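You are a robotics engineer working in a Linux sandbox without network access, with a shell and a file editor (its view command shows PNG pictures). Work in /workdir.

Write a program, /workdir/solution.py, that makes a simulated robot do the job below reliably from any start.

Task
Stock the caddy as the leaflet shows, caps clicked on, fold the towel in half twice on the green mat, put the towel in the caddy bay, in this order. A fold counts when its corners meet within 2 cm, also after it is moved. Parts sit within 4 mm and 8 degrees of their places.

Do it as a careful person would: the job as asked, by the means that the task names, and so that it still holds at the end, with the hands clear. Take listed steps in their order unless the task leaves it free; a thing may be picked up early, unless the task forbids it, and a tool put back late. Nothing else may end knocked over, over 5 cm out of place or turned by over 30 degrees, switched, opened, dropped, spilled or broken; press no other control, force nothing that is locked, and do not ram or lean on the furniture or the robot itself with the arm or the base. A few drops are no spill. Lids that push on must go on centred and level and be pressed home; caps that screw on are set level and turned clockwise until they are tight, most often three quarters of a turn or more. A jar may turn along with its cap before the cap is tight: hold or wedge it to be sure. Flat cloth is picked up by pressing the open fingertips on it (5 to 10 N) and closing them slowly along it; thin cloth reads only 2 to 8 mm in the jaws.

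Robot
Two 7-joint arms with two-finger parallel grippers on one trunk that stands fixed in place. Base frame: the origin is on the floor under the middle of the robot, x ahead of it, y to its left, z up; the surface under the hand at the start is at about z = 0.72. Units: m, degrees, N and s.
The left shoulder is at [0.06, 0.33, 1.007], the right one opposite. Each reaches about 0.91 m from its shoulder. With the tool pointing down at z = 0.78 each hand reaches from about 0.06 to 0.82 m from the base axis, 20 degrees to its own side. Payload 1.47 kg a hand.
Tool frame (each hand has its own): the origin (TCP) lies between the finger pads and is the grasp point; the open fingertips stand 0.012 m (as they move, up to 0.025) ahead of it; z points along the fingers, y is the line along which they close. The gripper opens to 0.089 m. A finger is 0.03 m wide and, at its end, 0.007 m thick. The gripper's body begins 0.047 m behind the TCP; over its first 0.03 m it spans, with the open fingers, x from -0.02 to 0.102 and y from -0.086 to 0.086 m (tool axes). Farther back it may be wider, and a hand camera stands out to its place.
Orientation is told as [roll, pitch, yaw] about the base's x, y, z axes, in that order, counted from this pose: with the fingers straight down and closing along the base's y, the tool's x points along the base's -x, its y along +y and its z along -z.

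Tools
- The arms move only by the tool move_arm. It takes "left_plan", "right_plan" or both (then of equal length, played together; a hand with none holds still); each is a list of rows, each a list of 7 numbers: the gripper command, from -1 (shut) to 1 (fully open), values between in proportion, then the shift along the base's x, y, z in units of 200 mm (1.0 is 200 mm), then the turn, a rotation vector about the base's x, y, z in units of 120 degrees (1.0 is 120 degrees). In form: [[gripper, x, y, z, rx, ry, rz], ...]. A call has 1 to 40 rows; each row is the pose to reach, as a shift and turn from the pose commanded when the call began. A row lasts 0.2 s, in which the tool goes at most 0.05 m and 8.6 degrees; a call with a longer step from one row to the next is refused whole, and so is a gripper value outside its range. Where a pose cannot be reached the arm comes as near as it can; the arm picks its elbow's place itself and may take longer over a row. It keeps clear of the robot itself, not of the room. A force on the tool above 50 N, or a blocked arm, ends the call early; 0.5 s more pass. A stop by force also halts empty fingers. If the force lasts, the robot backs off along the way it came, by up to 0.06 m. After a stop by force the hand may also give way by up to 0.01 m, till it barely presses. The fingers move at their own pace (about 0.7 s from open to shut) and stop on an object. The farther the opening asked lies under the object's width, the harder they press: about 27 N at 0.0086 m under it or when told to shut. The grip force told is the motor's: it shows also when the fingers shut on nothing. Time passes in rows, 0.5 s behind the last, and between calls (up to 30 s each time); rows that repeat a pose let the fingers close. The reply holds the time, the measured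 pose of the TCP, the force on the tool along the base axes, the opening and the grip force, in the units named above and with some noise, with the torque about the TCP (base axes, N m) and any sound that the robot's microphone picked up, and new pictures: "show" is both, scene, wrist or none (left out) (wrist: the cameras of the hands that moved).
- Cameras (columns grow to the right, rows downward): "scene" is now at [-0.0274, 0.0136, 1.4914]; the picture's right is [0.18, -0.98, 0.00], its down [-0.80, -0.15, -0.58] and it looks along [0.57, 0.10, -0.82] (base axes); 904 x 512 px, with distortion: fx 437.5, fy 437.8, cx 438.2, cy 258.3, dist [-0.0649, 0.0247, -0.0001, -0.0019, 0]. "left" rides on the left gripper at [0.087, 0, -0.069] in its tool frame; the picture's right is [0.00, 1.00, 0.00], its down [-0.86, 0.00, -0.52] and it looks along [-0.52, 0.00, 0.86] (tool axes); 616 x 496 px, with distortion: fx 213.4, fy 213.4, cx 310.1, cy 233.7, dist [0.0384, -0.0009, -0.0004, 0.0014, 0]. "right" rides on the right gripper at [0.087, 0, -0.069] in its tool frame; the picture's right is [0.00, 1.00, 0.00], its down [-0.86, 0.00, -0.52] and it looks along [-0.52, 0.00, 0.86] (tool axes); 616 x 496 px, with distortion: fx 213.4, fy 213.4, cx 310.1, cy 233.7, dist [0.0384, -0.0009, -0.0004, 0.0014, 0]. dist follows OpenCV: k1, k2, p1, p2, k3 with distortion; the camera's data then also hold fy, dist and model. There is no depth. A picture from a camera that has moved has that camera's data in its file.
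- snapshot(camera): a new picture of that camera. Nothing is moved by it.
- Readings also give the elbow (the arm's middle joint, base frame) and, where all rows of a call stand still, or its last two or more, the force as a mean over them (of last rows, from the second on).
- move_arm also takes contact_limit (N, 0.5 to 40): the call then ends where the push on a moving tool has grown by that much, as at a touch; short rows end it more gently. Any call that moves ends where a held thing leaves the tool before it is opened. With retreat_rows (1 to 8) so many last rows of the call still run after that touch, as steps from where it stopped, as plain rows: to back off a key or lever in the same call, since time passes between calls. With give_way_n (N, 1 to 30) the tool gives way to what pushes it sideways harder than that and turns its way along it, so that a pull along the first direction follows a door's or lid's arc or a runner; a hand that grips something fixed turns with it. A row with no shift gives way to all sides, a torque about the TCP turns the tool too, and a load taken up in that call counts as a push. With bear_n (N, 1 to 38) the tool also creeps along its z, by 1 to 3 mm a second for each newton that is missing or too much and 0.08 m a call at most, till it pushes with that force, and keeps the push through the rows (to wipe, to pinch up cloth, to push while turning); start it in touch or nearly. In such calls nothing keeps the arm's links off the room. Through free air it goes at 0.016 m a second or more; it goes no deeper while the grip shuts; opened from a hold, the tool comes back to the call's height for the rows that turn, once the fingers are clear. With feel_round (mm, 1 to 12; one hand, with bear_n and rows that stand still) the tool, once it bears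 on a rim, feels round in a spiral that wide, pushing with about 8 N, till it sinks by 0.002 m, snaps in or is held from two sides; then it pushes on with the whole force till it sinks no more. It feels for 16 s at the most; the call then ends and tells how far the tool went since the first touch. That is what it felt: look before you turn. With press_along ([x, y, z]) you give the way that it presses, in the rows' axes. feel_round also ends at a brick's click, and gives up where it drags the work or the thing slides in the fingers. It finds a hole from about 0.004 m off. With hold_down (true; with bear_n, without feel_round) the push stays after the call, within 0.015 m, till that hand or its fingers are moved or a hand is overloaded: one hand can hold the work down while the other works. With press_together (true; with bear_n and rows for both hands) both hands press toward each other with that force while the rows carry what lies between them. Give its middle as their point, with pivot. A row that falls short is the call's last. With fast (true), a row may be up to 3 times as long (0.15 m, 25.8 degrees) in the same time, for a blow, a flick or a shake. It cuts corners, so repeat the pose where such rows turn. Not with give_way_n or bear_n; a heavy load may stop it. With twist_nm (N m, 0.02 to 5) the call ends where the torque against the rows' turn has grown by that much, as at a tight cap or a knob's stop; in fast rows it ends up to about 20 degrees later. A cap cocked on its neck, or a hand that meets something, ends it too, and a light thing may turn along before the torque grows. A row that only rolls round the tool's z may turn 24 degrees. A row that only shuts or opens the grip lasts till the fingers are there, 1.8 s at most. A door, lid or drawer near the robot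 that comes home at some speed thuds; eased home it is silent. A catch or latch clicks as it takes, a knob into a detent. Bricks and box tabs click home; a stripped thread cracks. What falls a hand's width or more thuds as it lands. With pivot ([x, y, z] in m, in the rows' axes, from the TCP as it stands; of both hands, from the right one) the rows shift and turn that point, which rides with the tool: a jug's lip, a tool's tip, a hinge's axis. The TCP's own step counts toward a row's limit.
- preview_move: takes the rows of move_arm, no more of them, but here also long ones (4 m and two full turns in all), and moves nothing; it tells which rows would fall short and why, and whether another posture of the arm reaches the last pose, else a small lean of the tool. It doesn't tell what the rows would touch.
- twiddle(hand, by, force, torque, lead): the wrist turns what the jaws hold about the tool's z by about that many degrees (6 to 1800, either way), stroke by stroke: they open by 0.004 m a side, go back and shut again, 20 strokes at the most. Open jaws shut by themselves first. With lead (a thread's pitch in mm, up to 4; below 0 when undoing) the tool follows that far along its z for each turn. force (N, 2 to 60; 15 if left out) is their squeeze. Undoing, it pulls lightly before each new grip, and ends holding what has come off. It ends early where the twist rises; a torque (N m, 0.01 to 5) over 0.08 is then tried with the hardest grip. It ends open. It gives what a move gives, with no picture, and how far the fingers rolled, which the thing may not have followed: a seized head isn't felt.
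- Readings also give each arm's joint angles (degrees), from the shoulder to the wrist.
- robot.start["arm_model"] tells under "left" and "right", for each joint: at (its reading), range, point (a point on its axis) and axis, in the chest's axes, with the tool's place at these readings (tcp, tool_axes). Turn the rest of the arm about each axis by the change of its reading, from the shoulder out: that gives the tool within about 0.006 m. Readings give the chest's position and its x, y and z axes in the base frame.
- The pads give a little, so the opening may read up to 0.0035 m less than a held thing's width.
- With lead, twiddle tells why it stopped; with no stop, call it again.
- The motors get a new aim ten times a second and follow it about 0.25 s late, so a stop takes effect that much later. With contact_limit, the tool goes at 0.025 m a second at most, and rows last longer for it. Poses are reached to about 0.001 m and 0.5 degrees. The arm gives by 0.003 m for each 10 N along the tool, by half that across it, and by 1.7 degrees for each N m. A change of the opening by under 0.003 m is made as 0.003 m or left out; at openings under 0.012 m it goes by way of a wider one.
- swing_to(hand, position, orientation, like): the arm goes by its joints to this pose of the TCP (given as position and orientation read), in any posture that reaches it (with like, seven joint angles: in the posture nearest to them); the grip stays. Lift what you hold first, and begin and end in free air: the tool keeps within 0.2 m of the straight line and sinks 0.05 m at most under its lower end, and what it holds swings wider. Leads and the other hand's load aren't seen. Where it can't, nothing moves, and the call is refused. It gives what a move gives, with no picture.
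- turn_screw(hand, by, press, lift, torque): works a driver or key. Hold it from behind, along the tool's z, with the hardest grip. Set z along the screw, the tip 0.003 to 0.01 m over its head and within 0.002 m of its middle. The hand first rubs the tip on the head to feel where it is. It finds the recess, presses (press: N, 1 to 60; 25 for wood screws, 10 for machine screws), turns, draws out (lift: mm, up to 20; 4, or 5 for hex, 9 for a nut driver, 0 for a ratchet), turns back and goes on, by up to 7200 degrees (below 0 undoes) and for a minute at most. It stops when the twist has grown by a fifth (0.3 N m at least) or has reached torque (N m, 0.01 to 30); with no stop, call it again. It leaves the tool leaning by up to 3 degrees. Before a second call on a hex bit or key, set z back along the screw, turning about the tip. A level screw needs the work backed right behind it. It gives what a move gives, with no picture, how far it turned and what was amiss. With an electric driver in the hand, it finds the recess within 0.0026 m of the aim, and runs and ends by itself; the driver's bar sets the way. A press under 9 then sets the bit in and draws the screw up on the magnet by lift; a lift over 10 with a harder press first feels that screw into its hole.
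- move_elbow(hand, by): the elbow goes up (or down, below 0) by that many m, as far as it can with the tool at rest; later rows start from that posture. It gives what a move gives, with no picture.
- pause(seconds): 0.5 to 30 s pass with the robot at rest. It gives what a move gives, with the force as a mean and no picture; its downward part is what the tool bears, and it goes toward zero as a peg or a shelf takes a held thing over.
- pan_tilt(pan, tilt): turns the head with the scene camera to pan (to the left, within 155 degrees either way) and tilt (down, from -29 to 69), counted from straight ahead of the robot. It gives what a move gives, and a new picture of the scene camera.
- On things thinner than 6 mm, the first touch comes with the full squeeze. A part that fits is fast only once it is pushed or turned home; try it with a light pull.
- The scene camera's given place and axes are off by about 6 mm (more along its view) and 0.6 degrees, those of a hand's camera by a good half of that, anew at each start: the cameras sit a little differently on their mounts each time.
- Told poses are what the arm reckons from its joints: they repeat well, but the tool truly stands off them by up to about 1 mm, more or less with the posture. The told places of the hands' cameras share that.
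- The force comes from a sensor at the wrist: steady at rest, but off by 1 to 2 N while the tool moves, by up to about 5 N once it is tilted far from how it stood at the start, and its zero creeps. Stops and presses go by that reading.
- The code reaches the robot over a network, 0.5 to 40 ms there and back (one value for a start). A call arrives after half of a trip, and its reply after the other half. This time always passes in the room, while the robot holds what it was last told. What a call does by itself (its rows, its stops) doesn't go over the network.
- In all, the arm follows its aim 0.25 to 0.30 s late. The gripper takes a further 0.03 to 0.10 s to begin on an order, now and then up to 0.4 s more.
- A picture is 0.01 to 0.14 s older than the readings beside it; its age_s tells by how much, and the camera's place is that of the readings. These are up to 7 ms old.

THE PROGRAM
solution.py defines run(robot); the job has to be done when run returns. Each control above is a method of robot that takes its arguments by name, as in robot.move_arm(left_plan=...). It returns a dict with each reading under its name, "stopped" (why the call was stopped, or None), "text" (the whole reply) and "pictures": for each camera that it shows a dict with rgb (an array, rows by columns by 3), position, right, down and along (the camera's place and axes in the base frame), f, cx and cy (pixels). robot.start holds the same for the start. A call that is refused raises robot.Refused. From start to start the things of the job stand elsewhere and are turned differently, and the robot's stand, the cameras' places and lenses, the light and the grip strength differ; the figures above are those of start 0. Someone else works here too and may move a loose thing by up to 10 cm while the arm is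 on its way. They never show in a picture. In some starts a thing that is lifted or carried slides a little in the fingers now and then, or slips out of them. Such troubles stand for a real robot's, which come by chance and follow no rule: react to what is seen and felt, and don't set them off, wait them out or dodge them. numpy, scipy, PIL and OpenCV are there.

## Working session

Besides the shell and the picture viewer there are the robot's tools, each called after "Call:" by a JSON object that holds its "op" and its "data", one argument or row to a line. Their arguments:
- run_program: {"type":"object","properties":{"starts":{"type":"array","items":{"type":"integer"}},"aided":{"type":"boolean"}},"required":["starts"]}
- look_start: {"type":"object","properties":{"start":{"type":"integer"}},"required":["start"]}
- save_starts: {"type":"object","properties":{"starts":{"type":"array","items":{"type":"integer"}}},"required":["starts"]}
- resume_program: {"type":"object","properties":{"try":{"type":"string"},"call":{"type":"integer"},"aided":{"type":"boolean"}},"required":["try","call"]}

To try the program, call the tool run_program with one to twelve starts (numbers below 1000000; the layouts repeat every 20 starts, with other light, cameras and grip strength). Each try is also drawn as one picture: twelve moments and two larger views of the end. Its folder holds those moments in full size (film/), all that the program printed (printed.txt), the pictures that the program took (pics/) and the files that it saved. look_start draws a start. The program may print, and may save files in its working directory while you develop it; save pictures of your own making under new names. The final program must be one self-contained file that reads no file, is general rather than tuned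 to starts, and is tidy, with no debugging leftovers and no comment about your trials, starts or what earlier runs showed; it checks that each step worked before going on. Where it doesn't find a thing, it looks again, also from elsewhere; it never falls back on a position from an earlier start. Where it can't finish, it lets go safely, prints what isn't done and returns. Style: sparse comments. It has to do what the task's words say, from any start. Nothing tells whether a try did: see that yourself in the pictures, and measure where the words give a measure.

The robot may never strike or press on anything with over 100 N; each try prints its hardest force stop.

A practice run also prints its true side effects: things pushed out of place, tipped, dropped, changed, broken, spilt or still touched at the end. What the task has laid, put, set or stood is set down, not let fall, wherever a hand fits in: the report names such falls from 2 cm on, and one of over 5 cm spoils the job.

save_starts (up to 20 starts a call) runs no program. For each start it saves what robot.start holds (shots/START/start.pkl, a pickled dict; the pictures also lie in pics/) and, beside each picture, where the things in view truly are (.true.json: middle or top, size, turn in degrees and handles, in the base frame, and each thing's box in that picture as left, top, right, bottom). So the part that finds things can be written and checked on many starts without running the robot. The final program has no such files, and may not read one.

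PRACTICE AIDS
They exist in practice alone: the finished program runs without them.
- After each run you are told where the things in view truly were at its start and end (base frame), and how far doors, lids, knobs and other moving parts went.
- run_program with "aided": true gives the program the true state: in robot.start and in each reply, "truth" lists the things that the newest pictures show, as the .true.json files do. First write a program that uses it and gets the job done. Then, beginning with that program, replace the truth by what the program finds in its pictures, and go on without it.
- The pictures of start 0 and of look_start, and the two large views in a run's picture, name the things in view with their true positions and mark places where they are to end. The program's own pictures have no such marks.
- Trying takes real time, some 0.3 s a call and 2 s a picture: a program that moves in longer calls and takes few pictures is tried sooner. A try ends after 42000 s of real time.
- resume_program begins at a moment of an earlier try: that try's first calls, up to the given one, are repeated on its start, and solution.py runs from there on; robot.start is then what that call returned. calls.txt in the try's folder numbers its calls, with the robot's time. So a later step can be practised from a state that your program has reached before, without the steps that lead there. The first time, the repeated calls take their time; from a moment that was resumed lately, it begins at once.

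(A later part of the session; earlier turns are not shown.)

```bash
cd /workdir && ls && ls src dev && wc -l src/*.py
```

```text
__pycache__
dev
old
pics
runs
shots
solution.py
src
start0
tmp
dev:
base.py
cl.py
clr.py
common.py
dbg.py
dry.py
e1.py
e10.py
e11.py
e12.py
e13.py
e14.py
e15.py
e16.py
e17.py
e18.py
e19.py
e2.py
e20.py
e21.py
e22.py
e23.py
e3.py
e30.py
e31.py
e32.py
e35.py
e36.py
e37.py
e38.py
e39.py
e4.py
e41.py
e43.py
e44.py
e45.py
e46.py
e49.py
e5.py
e50.py
e51.py
e52.py
e6.py
e7.py
e8.py
e9.py
ev.py
f2.py
f3.py
first.py
harness.py
hem.py
kin.py
last.sh
layouts.py
lib.py
mk.sh
mkres.py
mks.sh
mkt.sh
mock.py
mock2.py
mock3.py
mock4.py
mock5.py
ortho.py
res.py
res44.py
seamdata.py
sheet.py
steps.py
t2.py
t3.py
t35.py
t35b.py
t35c.py
t35d.py
t36.py
t36b.py
t37.py
t43.py
t43b.py
t43c.py
t43d.py
t43e.py
t44.py
t44b.py
t44c.py
t44d.py
t45.py
t45b.py
t46.py
t47.py
t48.py
t49.py
t50.py
t51.py
t52.py
t53.py
t54.py
t55.py
t60.py
t61.py
t_apex.py
t_bay.py
t_bay2.py
t_caddy.py
t_caps.py
t_held.py
t_inv.py
t_inv2.py
t_low.py
t_parts.py
t_plan.py
t_quad.py
t_room.py
t_seam.py
t_seam2.py
tsheet.py
util.py

src:
00_head.py
10_motion.py
20_caddy.py
30_parts.py
35_grips.py
40_mat.py
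50_cloth.py
60_towel.py
70_stock.py
    67 src/00_head.py
   185 src/10_motion.py
   140 src/20_caddy.py
   305 src/30_parts.py
    95 src/35_grips.py
   187 src/40_mat.py
    71 src/50_cloth.py
   553 src/60_towel.py
   435 src/70_stock.py
  2038 total
```

```bash
cd /workdir && cat src/60_towel.py
```

```text
# ---------------------------------------------------------------- the towel

LONG, SHORT = 0.36, 0.3
HOLDS = 0.0012
HIGH = 0.98
PITCH = 25
HEM = 0.045
CAMERA = 0.087
# The strip of bare table beyond the mat's left edge, and the angle of the folded towel's diagonal to its short side.
BRINK, SLANT = 0.0085, 50
# From this time on the towel is no longer started afresh for a small flaw; and when to give up.
LATE, TOO_LATE = 1700, 2300
# Compass directions that suit the arms' reach: of the towel drawn out, its diagonal, its length when spread, the first crease.
TRAIL, DIAGONAL, SPREAD, CREASE = 42, 105, -15, 120
# How two hands stand on a line from the right to the left one: each nose's turn from that line, and the pitch.
FACING = ((-180, PITCH), (0, PITCH))
HANGING = ((-180, 0), (0, 0))
AHEAD = ((-135, PITCH), (-45, PITCH))
IN_LINE = ((0, 0), (0, 45))
UPRIGHT = ((-135, 0), (-45, 0))
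REACHING = ((-100, 10), (-60, 35))
DOWN = [0, 0, -1]


def over(point, height, nose, pitch, roll=0):
    """The stance that has the fingers' lowest corners at a height over the mat."""
    return at(point, MAT + height + FINGER * abs(toward(pitch)[1])), nose, pitch, roll


def resting(point, height, nose, pitch):
    """The stance that has the lowest edge of the shut fingers over a point."""
    return over(point + np.sign(pitch) * FINGER * toward(pitch)[0] * toward(nose), height, nose, pitch)


def pair(middle, height, line, span, form, roll=0):
    return {hand: over(middle + side * toward(line) * span / 2, height, line + turn, pitch, roll)
            for (hand, side), (turn, pitch) in zip(SIDES.items(), form)}


class Towel:
    def __init__(self, arms, hands, caddy, bodies):
        self.arms, self.hands, self.caddy, self.bodies = arms, hands, caddy, bodies
        self.mat, self.holding, self.stage, self.lowest = None, set(), 'loose', None
        self.doubts = []
        # The towel is drawn into the bay toward the row of holes, so that it hangs clear of the parts.
        self.side = -1 if abs(wrap(caddy.yaw)) < 90 else 1
        self.lay = (caddy.yaw + 90) % 180 - 90 + (40 if self.side > 0 else -130)

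    def passes(self, good, flaw):
        """Whether to go on after a check; late in the job a flaw is only noted."""
        if not good and self.arms.reply['time_s'] > LATE:
            self.doubts.append(flaw)
        return good or flaw in self.doubts

    def go(self, ways, **options):
        arms, hands = self.arms, self.hands
        for _ in range(2):
            ran = hands.go(ways, **options)
            if any(arms.opening(hand) < HOLDS for hand in self.holding):
                raise Missed('the towel slipped out')
            if 'contact_limit' in options or all(np.linalg.norm(hands.tip(h) - way[-1][0]) < 0.015 for h, way in ways.items()):
                return
            if not ran:
                break
            ways = {hand: way[-1:] for hand, way in ways.items()}
        raise Missed('a hand did not get there')

    def both(self, stances, **options):
        self.go({hand: [stance[hand] for stance in stances] for hand in HANDS}, **options)

    def enter(self, stances):
        for hand, (tip, nose, pitch, _) in stances.items():
            if hand in self.hands.parked and not self.hands.enter(hand, at(tip, HIGH), nose, pitch):
                raise Missed('a hand did not get there')

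    def has_room(self, hand, stance, gap):
        pos, rot = self.hands.pose(hand, *stance)
        joints = self.arms.chain[hand].posture(pos, rot)
        points = pos + 0.01 * UP + np.vstack(hand_points(gap)) @ tool_axes(rot).T
        return joints is not None and abs(joints[6]) < 150 and room_for(points, self.bodies, self.caddy) > 0.01

    def held(self):
        """The middle, direction and length of the line between the fingertips."""
        left, right = (self.hands.tip(hand)[:2] for hand in HANDS)
        return (left + right) / 2, heading(left - right), np.linalg.norm(left - right)

    def withdraw(self, which=HANDS):
        hands = self.hands
        busy = [hand for hand in which if hand not in hands.parked]
        if busy:
            hands.go({hand: [(at(hands.tip(hand), max(HIGH, hands.tip(hand)[2])),)] for hand in busy})
        for hand in busy[::-1] * 2:
            hands.park(hand)

    def survey(self):
        """Find the mat, and learn from its edges how the cameras are mounted."""
        arms, hands = self.arms, self.hands
        for turn in (0, 20, -20):
            if turn:
                arms.robot.pan_tilt(pan=10 + turn, tilt=55)
            views = {'scene': [arms.look('scene')]}
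            rough = spot_mat(views['scene'][0])
            if rough:
                break
        else:
            raise Failed('the mat was not found')
        for hand, side in SIDES.items():
            stances = [(at(rough.world(uv), z), side * nose, 0) for uv, z, nose in (
                ((-0.13, 0.1 * side - 0.04), HIGH, -50), ((-0.1, -0.06), 0.92, 30), ((-0.06, 0.05 * side - 0.02), HIGH, 100))]
            if hands.enter(hand, *stances[0]):
                views[hand] = [arms.look(hand)]
                for stance in stances[1:]:
                    hands.go({hand: [stance]})
                    views[hand].append(arms.look(hand))
            self.withdraw()
        self.mat, fixes = fit_mat(views, rough)
        arms.fix.update(fixes)
        log('mat', self.mat.xy.round(4), round(self.mat.yaw, 2), (self.mat.half * 2).round(4), {k: v.round(4).tolist() for k, v in fixes.items()})

    def outline(self):
        return towel_in(self.arms.look('scene'), self.mat.world([0, -0.2]), (0.3, 0.44), 0.002)

    def unmoved(self, outline):
        """Make sure that no mat shows where the towel was."""
        view = self.arms.look('scene')
        shift = 0.008 * np.array([toward(angle) for angle in range(0, 360, 90)])
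        bare = (view.sample(green_map(view), lifted(outline.points[::7, None] + shift, MAT)) > 0.5).all(1)
        if bare.mean() > 0.01:
            raise Missed('the towel was moved')

    def sight(self, corners, window=0.03, contrast=0.5):
        """Look straight down on corners, {hand: (point, outward direction, nose)}; returns the outline's and the top layer's."""
        stances = {hand: over(point - CAMERA * toward(nose), 0.05, nose, 0) for hand, (point, _, nose) in corners.items()}
        self.enter(stances)
        self.go({hand: [stance] for hand, stance in stances.items()}, gap=0.03)
        seen = []
        for hand, (point, outward, _) in corners.items():
            view = self.arms.look(hand)
            corner = towel_in(view, point, 0.07, 0.001).corner(outward, window)
            if np.linalg.norm(corner - point) > 0.04:
                raise Missed('the towel is not where it was')
            seen.append((corner, top_corner(view, corner, outward, contrast)))
            rec('sight', hand=hand, guess=point, seen=seen[-1], outward=outward)
        return np.swapaxes(seen, 0, 1)

    def press(self, stances, force, shifts=None, gaps=(0, 0)):
        """Press the fingertips on the cloth; they may then be shifted along it, or opened from one gap to another."""
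        hands = self.hands
        self.enter(stances)
        self.go({hand: [(tip + 0.04 * UP, *bearing)] for hand, (tip, *bearing) in stances.items()}, gap=gaps[0])
        self.go({hand: [(tip + 0.006 * UP,)] for hand, (tip, *_) in stances.items()}, step=0.02)
        shares = np.r_[np.zeros(8), np.linspace(0, 1, 9), 1] if shifts or gaps[1] else np.zeros(10)
        self.arms.play({hand: [(self.arms.aim[hand][0] + at(shifts[hand], 0) * share if shifts else self.arms.aim[hand][0],
                                self.arms.aim[hand][1], np.interp(share, (0, 1), gaps)) for share in shares] for hand in stances},
                       bear_n=force, press_along=DOWN)
        log('   press', self.arms.reply['time_s'], {h: (round(1000 * (hands.tip(h)[2] - stances[h][0][2]), 1), self.arms.force(h).tolist()) for h in stances})
        hands.go({hand: [(hands.tip(hand) + (0.035 + 0.001 * force) * UP,)] for hand in stances}, step=0.02)

    def pinch(self, stances, gap, anchor=np.zeros(2), force=6):
        """Pinch up the cloth under the stances; with an anchor direction, the finger on that side stands still."""
        arms = self.arms
        press = {'bear_n': force, 'press_along': DOWN}
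        self.go({hand: [stance] for hand, stance in stances.items()}, gap=gap, step=0.02)
        arms.play({hand: [(*arms.aim[hand], gap)] * 5 for hand in stances}, **press)
        arms.play({hand: [(arms.aim[hand][0] + at(anchor * (gap - rest) / 2, 0), arms.aim[hand][1], rest)
                          for rest in np.linspace(gap, 0.015, 10)[1:]] for hand in stances}, **press)
        arms.play({hand: [(arms.aim[hand][0] + 0.005 * UP, arms.aim[hand][1], rest) for rest in (0.015, 0.015, 0)]
                   for hand in stances})
        self.hands.go({hand: [(self.hands.tip(hand) + 0.02 * UP,)] for hand in stances}, step=0.015)
        self.holding |= {hand for hand in stances if arms.opening(hand) >= HOLDS}
        log('   pinch', arms.reply['time_s'], {h: arms.opening(h) for h in stances})
        return self.holding >= set(stances)

    def let_go(self, which, gap=0.04):
        """Open, and draw the fingers back along the pinched ridge."""
        hands = self.hands
        self.holding -= set(which)
        self.arms.play({hand: [(*self.arms.aim[hand], gap)] for hand in which})
        hands.go({hand: [(hands.tip(hand) + at(-back * toward(hands.bearing[hand][0]), up),)
                         for back, up in ((0.015, 0.012), (0.03, 0.07))] for hand in which}, step=0.02)

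    def put_down(self):
        """Lay on the mat whatever the hands still hold."""
        hands = self.hands
        self.holding = {hand for hand in self.holding if self.arms.opening(hand) >= HOLDS}
        self.withdraw([hand for hand in HANDS if hand not in self.holding])
        if self.holding:
            tips = {hand: hands.tip(hand) for hand in self.holding}
            middle = np.mean(list(tips.values()), 0)
            shift = self.mat.world(np.clip(self.mat.local(middle[:2]), -0.13, 0.13)) - middle[:2]
            if np.linalg.norm(shift) > 0.03:
                hands.go({hand: [(at(tip, 1.05),), (at(tip[:2] + shift, 1.05),)] for hand, tip in tips.items()})
            for z, options in ((min(middle[2], MAT + 0.08), {}), (MAT + 0.025, {'contact_limit': 6})):
                hands.go({hand: [(at(hands.tip(hand), z),)] for hand in tips}, **options)
            self.let_go(list(tips))

    # Spreading

    def stance_at(self, hand, tip, height, inset=0.02, skew=0):
        point, inward = tip
        outward = heading(point - self.arms.chain[hand].shoulder[:2])
        nose = outward + np.clip(wrap(inward + skew - outward), -135, 135)
        return over(point + inset * toward(inward + skew / 3) + FINGER * toward(nose), height, nose, PITCH)

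    def scoop(self, hand, tip, skew=0):
        """Pinch a tip of the towel, (point, direction of the cloth), after a close look."""
        point, *bearing = self.stance_at(hand, tip, 0)
        self.enter({hand: (point + [0, 0.1 * SIDES[hand], 0], *bearing)})
        self.go({hand: [self.stance_at(hand, tip, 0.12, 0, skew)]}, gap=0.06)
        for inset in (0.02, 0.025, 0.03):
            self.go({hand: [self.stance_at(hand, tip, 0.05, 0, skew)]}, gap=0.06)
            seen = towel_in(self.arms.look(hand), tip[0], 0.045, 0.001).tip(tip[1])
            log('  scoop', hand, seen[0].round(3), round(seen[1]), 'from', tip[0].round(3), round(tip[1]), nearest(seen[0]))
            if np.linalg.norm(seen[0] - tip[0]) > 0.04:
                raise Missed('the towel is not where it was')
            self.go({hand: [self.stance_at(hand, seen, 0.04, inset, skew)]})
            if self.pinch({hand: self.stance_at(hand, seen, 0.004, inset, skew)}, 0.06):
                return
        raise Missed('the fingers caught no cloth')

    def loose_tip(self, outline):
        """The sharpest tip of the towel that the left hand has room to take."""
        tips = (outline.tip(inward) for inward in range(-120, 121, 15))
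        tips = sorted(tips, key=lambda tip: abs(outline.angle(tip[0]) - 80) + 0.2 * abs(wrap(tip[1])))
        return next((tip for tip in tips if self.has_room('left', self.stance_at('left', tip, 0.005), 0.06)), tips[0])

    def pluck(self, outline, inward):
        """Pinch up the top layer with the left hand, a little inside the tip against a compass direction."""
        point, inward = outline.tip(inward)
        patches = (outline.near(point + inset * toward(inward), 0.025) for inset in (0.07, 0.1, 0.04))
        stances = (over(patch.mean(0), 0.008, inward + turn, pitch) for patch in patches if len(patch)
                   for pitch in (PITCH, 0) for turn in (0, 30, -30, 60, -60, 90, -90, 180))
        for tip, *bearing in itertools.islice((stance for stance in stances if self.has_room('left', stance, 0.06)), 3):
            self.enter({'left': (tip, *bearing)})
            self.go({'left': [(at(self.hands.tip('left'), HIGH),), (at(tip, HIGH), *bearing), (tip + 0.04 * UP,)]}, gap=0.06)
            rec('pluck', tip=tip, bearing=bearing)
            if self.pinch({'left': (tip, *bearing)}, 0.06):
                return
        raise Missed('the fingers caught no cloth')

    def trail(self):
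        """Let the towel hang from the left hand, and draw it out on the mat; returns the tip that hung lowest."""
        hands = self.hands
        start, way = self.mat.world([-0.225, -0.2]), toward(TRAIL)
        tip, nose = hands.tip('left'), hands.bearing['left'][0]
        round_caddy = [over((start[0], tip[1]), 0.42, nose, 0)] * bool(tip[1] < start[1] - 0.03)
        self.go({'left': [(at(tip, HIGH), nose, 0), *round_caddy, over(start, 0.47, -120, 0)]})
        self.go({'left': [over(start + s * way, height, -120, 0) for s, height in ((0.04, 0.42), (0.4, 0.17), (0.53, 0.025))]}, step=0.03)
        return towel_in(self.arms.look('scene'), start + 0.2 * way, 0.25, 0.002).tip(TRAIL)

    def stretch(self, middle, height, line, most, form, limit):
        """Draw the hands apart until the cloth between them is taut; returns the span that leaves it just slack."""
        self.both([pair(middle, height, line, most, form)], step=0.005, contact_limit=limit)
        log('   span', round(self.held()[2], 3), [self.arms.opening(h) for h in HANDS])
        return self.held()[2] - 0.002 * limit

    def opposite_corners(self):
        """Take two opposite corners: the tip that hangs lowest is a corner, and from that one the opposite corner."""
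        for turn in range(4):
            tip = self.trail()
            log('  tail', round(np.linalg.norm(tip[0] - self.hands.tip('left')[:2]), 3), round(tip[1]), nearest(tip[0]))
            if turn and np.linalg.norm(tip[0] - self.hands.tip('left')[:2]) > 0.38:
                return self.scoop('right', tip, np.clip(TRAIL - 7 - tip[1], 0, 25))
            self.let_go(['left'])
            self.go({'left': [(at(self.hands.tip('left'), MAT + 0.16),)]})
< truncated lines 268-310 >
...een[0] - seen[1])
        ends = [corner + (LONG / 2 - 0.0025) * toward(line + 90) for corner in seen]
        self.both([pair(np.mean(ends, 0), 0.05, line, SHORT - 0.02, FACING)], gap=0.05)
        for end, (hand, side) in zip(ends, SIDES.items()):
            out, along = ((towel_in(self.arms.look(hand), end, 0.04, 0.001).points - end) @ turn2(line) * side).T
            end += side * toward(line) * min(out[np.abs(along - finger) < 0.004].max(initial=-0.04) for finger in (-0.028, 0.028))
        rec('fold1', left=ends[0], right=ends[1], quad=quad.corners)
        middle, span = np.mean(ends, 0), np.linalg.norm(ends[0] - ends[1]) - 0.02 - 2 * FINGER
        self.unmoved(quad.outline)
        self.both([pair(middle, 0.04, line, span, FACING)])
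        if not self.pinch(pair(middle, 0.004, line, span, FACING), 0.05):
            raise Missed('the fingers caught no cloth')
        way = toward(CREASE + 90)
        start = self.mat.world([-0.06, -0.005]) - 0.11 * way
        self.both([pair(middle, 0.115, line, span, FACING), pair(start - 0.015 * way, 0.2, CREASE, span, FACING)], step=0.03)
        span = self.stretch(start - 0.015 * way, 0.2, CREASE, SHORT, FACING, 1.5)
        self.both([pair(start + s * way, height, CREASE, span, FACING) for s, height in
                   ((0, 0.154), (0.03, 0.129), (0.165, 0.019), (0.175, 0.007))], step=0.02)
        self.let_go(HANDS, 0.022)

    def hem(self, edge, outline):
        """Gather the edge between two points with both hands, all layers together, leaving the rest as it lies."""
        line = heading(edge[0] - edge[1])
        way = toward(line + 90)
        left, right = (end - side * toward(line) * (0.012 + FINGER * toward(pitch)[0])
                       for end, side, (_, pitch) in zip(edge, SIDES.values(), IN_LINE))
        middle, span = (left + right) / 2 + (HEM - 0.03) * way, np.linalg.norm(left - right)
        self.go({'left': [pair(middle, 0.05, line, span, IN_LINE)['left']]}, gap=0.06)
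        self.enter(pair(middle, 0, line, span + 0.1, IN_LINE))
        self.both([pair(middle, 0.04, line, span, IN_LINE, 4)], gap=0.06)
        self.unmoved(outline)
        caught = self.pinch(pair(middle, 0.004, line, span, IN_LINE, 4), 0.06, way, 8)
        view = self.arms.look('left')
        beside = lifted(self.hands.tip('left')[:2] + level_grid((0.012, -0.032), (0.022, 0.014), 0.001, 0)[..., :2] @ turn2(line).T, MAT)
        rec('beside', share=(view.sample(yellow_map(view), beside) > 0.5).mean(), line=line, tip=self.hands.tip('left'))
        log('   beside', (view.sample(yellow_map(view), beside) > 0.5).mean().round(3))
        if not caught or (view.sample(yellow_map(view), beside) > 0.5).mean() > 0.08:
            self.both([pair(middle + 0.027 * way, 0.008, line, span, IN_LINE)], step=0.01)
            self.comb(middle + 0.027 * way, 0.008, line, span, IN_LINE, -way)
            self.step_aside(-way)
            raise Missed('the fingers did not get both layers')

    def comb(self, middle, height, line, span, form, way):
        """Open, and stroke the gathered edge flat."""
        self.holding = set()
        self.arms.play({hand: [(*self.arms.aim[hand], 0.04)] for hand in HANDS})
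        self.both([pair(middle + s * way, height + up, line, span, form) for s, up in ((0, 0.004), (0.08, 0))], step=0.01)
        self.both([pair(middle + 0.08 * way, height + 0.04, line, span, form)])

    def even_up(self, quad):
        """Slide the strip's top layer until the lower one just shows beside it at both corners; False if it won't."""
        axis, outward = toward(quad.axis), toward(quad.axis - 90)
        unseen = np.full(2, -0.003)
        for turn in range(5):
            corners, tops = self.sight({hand: (corner, quad.axis - 90 + 45 * side, quad.axis - 90)
                                        for (hand, side), corner in zip(SIDES.items(), quad.corners[[3, 2]])}, 0.045, 0.38)
            shows = (corners - tops) @ outward > 0.001
            shorts, aside = np.where(shows, (corners - tops) @ outward, unseen), (corners - tops).sum(0) @ axis
            rec('even', shorts=shorts, aside=aside, axis=quad.axis)
            if shorts.min() > 0 and shorts.max() < 0.01 and -0.01 < aside < 0.002:
                return True
            if turn == 4:
                return self.passes(shorts.min() > -0.01 and shorts.max() < 0.015 and abs(aside + 0.004) < 0.012, 'the first fold is uneven')
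            self.slide_top(tops, tops + np.outer(shorts - 0.005, outward) + (aside + 0.004) * axis)
            unseen = np.where(shows | (unseen > 0), 0.002, -0.011)

    def slide_top(self, corners, goals):
        """Slide the strip's top layer so that its two corners go to their goals, pulling rather than pushing it."""
        line = heading(corners[0] - corners[1])
        turn, outward = turn2(heading(goals[0] - goals[1]) - line), toward(line - 90)
        spots = [corner - 0.03 * side * toward(line) - (0.035 if (goal - corner) @ outward > -0.005 else 0.11) * outward
                 for corner, goal, side in zip(corners, goals, SIDES.values())]
        self.press({hand: resting(spot, 0, line + nose, pitch) for hand, spot, (nose, pitch) in zip(HANDS, spots, REACHING)}, 5,
                   {hand: goals.mean(0) + turn @ (spot - corners.mean(0)) - spot for hand, spot in zip(HANDS, spots)})

    def fold_twice(self, quad):
        """Lay one end of the strip over onto the other."""
        self.withdraw(['right'])
        goal, start = (self.sight({'left': (quad.corners[k], quad.axis + turn, quad.axis - 90)})[0, 0] for k, turn in ((3, -45), (2, -135)))
        turned = heading(quad.corners[3] - quad.corners[0])
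        self.hem([start, start + quad.corners[1] - quad.corners[2]], quad.outline)
        middle, line, span = self.held()
        way = toward(turned + 90)
        end = goal + ((middle - start) @ toward(line) - 0.002) * toward(turned) - (HEM + 0.014) * way
        radius = np.linalg.norm(end - middle) / 2
        mark(self, 'hem', line=line, turned=turned, goal=goal, start=start)
        self.both([pair(middle + (end - middle) * (1 - toward(angle)[0]) / 2, 0.015 + 0.85 * radius * toward(angle)[1],
                        line + (turned - line) * angle / 180, span, IN_LINE) for angle in range(30, 180, 20)], step=0.02)
        self.comb(end, 0.015, turned, span, IN_LINE, way)
        self.press(pair(end + (HEM - 0.012) * way, 0.005, turned, span + 0.015, IN_LINE), 18)
        self.step_aside(-way)
        self.lowest = goal

    def step_aside(self, way):
        """Take the right hand out from under the left arm."""
        self.go({'right': [(self.hands.tip('right') + at(0.17 * way, 0.02),)]})
        self.withdraw(['right'])

    def square_up(self, quad):
        """Slide the top layer's corner over the lowest one; returns the outline's corner, or None if they don't meet."""
        axis, outward = toward(quad.axis), toward(quad.axis - 90)
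        for turn in range(3):
            (corner,), (top,) = self.sight({'left': (quad.corners[3], quad.axis - 45, quad.axis - 45)})
            lowest = corner if self.lowest is None or np.linalg.norm(self.lowest - corner) > 0.04 else self.lowest
            shift = lowest - 0.005 * (axis + outward) - top
            rec('square', corner=corner, top=top, lowest=lowest, axis=quad.axis)
            if np.linalg.norm(shift) < 0.007 or turn == 2 or self.lowest is None:
                meet = max(spatial.distance.pdist([corner, top, lowest])) < 0.024
                return corner if self.passes(meet, 'the corners may not meet') else None
            spot = top - (0.035 if shift @ axis > -0.005 else 0.08) * axis - 0.045 * outward
            self.press({'left': over(spot, 0.003, quad.axis - 90, 0)}, 5, {'left': shift})

    # Carrying

    def overhang(self, point):
        return self.mat.local(point)[1] - self.mat.half[1] - BRINK

    def push_out(self, quad, corner):
        """Push the towel by its second crease until its corners stand out over the table's edge; returns the outermost."""
        axis, gap = toward(quad.axis), 0.08
        floor = MAT + finger_reach(gap) - TIP
        start = quad.back.mean(0) - (FINGER + 0.012) * axis
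        end, self.lowest = start + 0.028 * axis, None
        for _ in range(3):
            if self.overhang(corner) > 0.027:
                break
            shift = axis * (0.036 - self.overhang(corner)) / toward(quad.axis - self.mat.yaw)[1]
            end = end + shift
            self.go({'left': [over(start, height, quad.axis - 180, 0) for height in (0.06, 0.03)]}, gap=gap)
            self.go({'left': [(at(start, floor + 0.008),)]}, step=0.015)
            self.go({'left': [(at(start, floor - 0.004),)]}, step=0.002, contact_limit=2)
            z = self.hands.tip('left')[2] + 0.0003
            self.go({'left': [(at(end, z),)]}, step=0.006)
            mark(self, 'pushed', 'scene')
            self.go({'left': [(at(end - 0.012 * axis, z + up),) for up in (0.003, 0.07)]}, step=0.02)
            (corner,), _ = self.sight({'left': (corner + shift, quad.axis - 45, self.mat.yaw)})
            mark(self, 'out', None, over=self.overhang(corner))
            start = end - 0.035 * axis
        return corner

    def clamp(self, corner, diagonal):
        """Take the overhanging corners flat between the fingers and let the towel hang; False unless all four are in them."""
        arms, mat = self.arms, self.mat
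        out, nose, pitch = toward(mat.yaw + 90), diagonal - 90, mat.yaw + 90 - diagonal
        spot = corner - min(0.025, self.overhang(corner) - 0.004) * out - 0.005 * toward(mat.yaw)
        outside = [(at(spot + s * out, MAT + up), nose, pitch, roll) for s, up, roll in ((0.02, 0.11, -20), (0.08, 0.07, -85), (0.08, 0.002, -85))]
        self.go({'left': [*outside, (at(spot + 0.012 * out, MAT + 0.002),)]}, gap=0.075)
        self.go({'left': [(at(spot, MAT + 0.002),)]}, step=0.004, contact_limit=8)
        mark(self, 'round', 'left')
        arms.play({'left': [(*arms.aim['left'], gap) for gap in (*np.linspace(0.075, 0.015, 7), 0, 0, 0)]})
        arms.play({'left': [(*arms.aim['left'], 0)] * 2})
        mark(self, 'shut', 'left', grip=arms.reply['left_grip_force'])
        if arms.opening('left') < HOLDS or not self.passes(0.0035 < arms.opening('left') < 0.0056, 'a corner may be folded back'):
            self.go({'left': [(self.hands.tip('left'),)] * 3}, gap=0.05)
            self.go({'left': outside[::-1]})
            return False
        self.holding = {'left'}
        self.go({'left': [(at(spot - s * toward(diagonal), MAT + up), nose, pitch, roll) for s, up, roll in
                          ((0, 0.02, -72), (0.005, 0.045, -55), (0.03, 0.1, -25), (0.08, 0.18, -5), (0.12, 0.28, 0))]}, step=0.022)
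        return True

    def lay_in(self):
        """Lay the hanging towel into the bay along its diagonal."""
        bay, nose, pitch = self.caddy.world(BAY), self.lay - 90 * self.side, self.hands.bearing['left'][1]

        def stances(*path):
            return [(at(bay + s * toward(self.lay), CADDY_FLOOR + up), nose, pitch, -self.side * roll) for s, up, roll in path]

        round_parts = [(at(self.caddy.world([0.23, v]), MAT + 0.28), nose) for v in (-0.2, 0)] * (self.side > 0)
        self.go({'left': round_parts + stances((-0.115, 0.28, 0))}, step=0.03)
        mark(self, 'overbay', 'scene')
        self.go({'left': stances((-0.12, 0.22, 0), (-0.11, 0.195, 0), (-0.05, 0.145, 5), (0, 0.095, 12), (0.047, 0.05, 20),
                                 (0.071, 0.03, 20), (0.079, 0.02, 20))}, step=0.014)
        mark(self, 'laid', 'left')
        self.holding = set()
        self.arms.play({'left': [(*self.arms.aim['left'], 0.02)]})
        self.go({'left': stances((0.088, 0.034, 15), (0.096, 0.06, 15), (0.096, 0.1, 15))}, step=0.012)
        mark(self, 'released', 'left')

    def in_bay(self, outline):
        return (np.abs(self.caddy.local(outline.points) - BAY) < BAY_HALF + 0.015).all(1).mean() > 0.93

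    def lies_folded(self, outline):
        """Whether the towel in the bay is a rectangle with the top layer's corner at the outline's."""
        quad = outline.quad(self.caddy.yaw, 0.005)
        if not quad.fits((0.115, 0.215), (0.115, 0.215), 0.05, 0.04):
            return False
        k = np.argmax(quad.corners @ toward(self.lay))
        (corner,), (top,) = self.sight({'left': (quad.corners[k], quad.axis + 45 + 90 * k, self.lay)})
        rec('bay', corner=corner, top=top, axis=quad.axis + 90 * k + 90)
        return np.linalg.norm(corner - top) < 0.023

    def advance(self):
        """Do what the towel needs next; True once it lies folded in the bay."""
        outline = self.outline()
        strip, flat = outline.quad(CREASE, {'strip': 0.004, 'packet': 0.008}.get(self.stage, 0)), outline.quad(SPREAD, 0)
        log('STEP', self.arms.reply['time_s'], self.stage)
        folded(self.stage)
        rec('step', stage=self.stage, strip=strip.corners, flat=flat.corners)
        if self.stage == 'packet' and self.in_bay(outline):
            if self.passes(self.lies_folded(outline), 'the corners may not meet'):
                return True
            self.stage = 'spoilt'
        elif self.stage == 'packet':
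            corner = None
            if self.mat.holds(strip.corners) and strip.fits((0.12, 0.19), (0.15, 0.22), 0.06, 0.04):
                corner = self.square_up(strip)
            if corner is not None and self.clamp(self.push_out(strip, corner), strip.axis - SLANT):
                self.lay_in()
            else:
                self.stage = 'spoilt'
        elif self.stage == 'strip':
            if strip.fits((0.25, 0.33), (0.14, 0.215), 0.05, 0.04) and self.even_up(strip):
                self.fold_twice(strip)
                self.stage = 'packet'
            else:
                self.stage = 'spoilt'
        elif flat.fits((0.3, 0.38), (0.25, 0.315), 0.055, 0.04) and flat.sides[3] > 0.27:
            self.fold_once(flat)
            self.stage = 'strip'
        else:
            if self.stage == 'spoilt':
                self.pluck(outline, CREASE - 225 if self.mat.holds(strip.corners) else self.lay + 180)
            else:
                self.scoop('left', self.loose_tip(outline))
            self.stage, self.doubts = 'loose', []
            self.opposite_corners()
            self.short_edge()
            self.lay_out()
        return False

    def stow(self):
        self.survey()
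        while self.arms.reply['time_s'] < TOO_LATE:
            try:
                if self.advance():
                    return self.withdraw()
            except (Missed, self.arms.robot.Refused) as reason:
                print(f'Looking again: {reason}.')
                log('MISSED', self.arms.reply['time_s'], reason)
                self.put_down()
                self.arms.reply = self.arms.robot.pause(seconds=2)
            self.withdraw()
        raise Failed('the towel could not be folded and laid in the bay')
```

```bash
cd /workdir && sed -n 262,315p src/60_towel.py
```

```text
            tip = self.trail()
            log('  tail', round(np.linalg.norm(tip[0] - self.hands.tip('left')[:2]), 3), round(tip[1]), nearest(tip[0]))
            if turn and np.linalg.norm(tip[0] - self.hands.tip('left')[:2]) > 0.38:
                return self.scoop('right', tip, np.clip(TRAIL - 7 - tip[1], 0, 25))
            self.let_go(['left'])
            self.go({'left': [(at(self.hands.tip('left'), MAT + 0.16),)]})
            self.scoop('left', tip)
        raise Missed('no corner of the towel came free')

    def short_edge(self):
        """Lay the towel down folded along its diagonal, and move one hand to the free corner that lies on top."""
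        end, way = self.mat.world([0.04, 0.04]), toward(DIAGONAL - 90)
        middle, line, span = self.held()
        span = min(span, 0.38)
        self.both([pair(middle, 0.17, line, span, HANGING), pair(end - 0.26 * way, 0.28, DIAGONAL, span, HANGING)])
        span = self.stretch(end - 0.26 * way, 0.28, DIAGONAL, 0.46, HANGING, 3)
        self.both([pair(end - s * way, height, DIAGONAL, span, HANGING) for s, height in
                   ((0.28, 0.24), (0.24, 0.2), (0.14, 0.15), (0.06, 0.09), (0, 0.018))], step=0.03)
        view = self.arms.look('scene')
        outline = towel_in(view, end - 0.17 * way, 0.13, 0.002)
        tips = {hand: outline.tip(DIAGONAL - 90 + 25 * side) for hand, side in SIDES.items()}
        middle = (tips['left'][0] + tips['right'][0]) / 2 + 0.05 * way
        seams = {hand: seam(view, middle, heading(self.hands.tip(hand)[:2] - tips[hand][0])) for hand in HANDS}
        tip = tips['right' if seams['right'] > 0.9 * seams['left'] else 'left']
        hand = max(HANDS, key=lambda hand: np.linalg.norm(self.hands.tip(hand)[:2] - tip[0]))
        log('  seams', {h: round(1000 * float(v)) for h, v in seams.items()}, hand, [nearest(t[0]) for t in tips.values()])
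        self.let_go([hand])
        self.scoop(hand, tip, -30 * SIDES[hand])

    def lay_out(self):
        """Let the towel hang from the ends of a short edge, and lay it out toward the robot."""
        end, way = self.mat.world([-0.165, 0.045]), toward(SPREAD)
        middle, line, span = self.held()
        span = min(span, 0.24)
        self.both([pair(middle + 0.06 * way, 0.17, line, span, AHEAD), pair(end + 0.31 * way, 0.38, SPREAD + 90, span, AHEAD)], step=0.03)
        span = self.stretch(end + 0.31 * way, 0.38, SPREAD + 90, 0.35, AHEAD, 1.5)
        self.both([pair(end + s * way, height, SPREAD + 90, span, AHEAD) for s, height in
                   ((0.34, 0.34), (0.32, 0.295), (0.24, 0.235), (0.14, 0.155), (0.04, 0.06), (0, 0.01))], step=0.03)
        self.let_go(HANDS, 0.03)
        for inset, gaps in ((0.035, (0.03, 0.07)), (0.008, (0.02, 0.06))):
            self.press(pair(end + inset * 0.707 * way, 0, SPREAD + 90, span - inset * 1.414, UPRIGHT), 5, gaps=gaps)

    # Folding

    def fold_once(self, quad):
        """Pinch the middles of the long edges, so that the halves hang together, and lay them down."""
        seen, _ = self.sight({hand: (corner, quad.axis + 45 * side, quad.axis + 20 * side)
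                              for (hand, side), corner in zip(SIDES.items(), quad.front)}, 0.06)
        line = heading(seen[0] - seen[1])
        ends = [corner + (LONG / 2 - 0.0025) * toward(line + 90) for corner in seen]
        self.both([pair(np.mean(ends, 0), 0.05, line, SHORT - 0.02, FACING)], gap=0.05)
        for end, (hand, side) in zip(ends, SIDES.items()):
            out, along = ((towel_in(self.arms.look(hand), end, 0.04, 0.001).points - end) @ turn2(line) * side).T
            end += side * toward(line) * min(out[np.abs(along - finger) < 0.004].max(initial=-0.04) for finger in (-0.028, 0.028))
```

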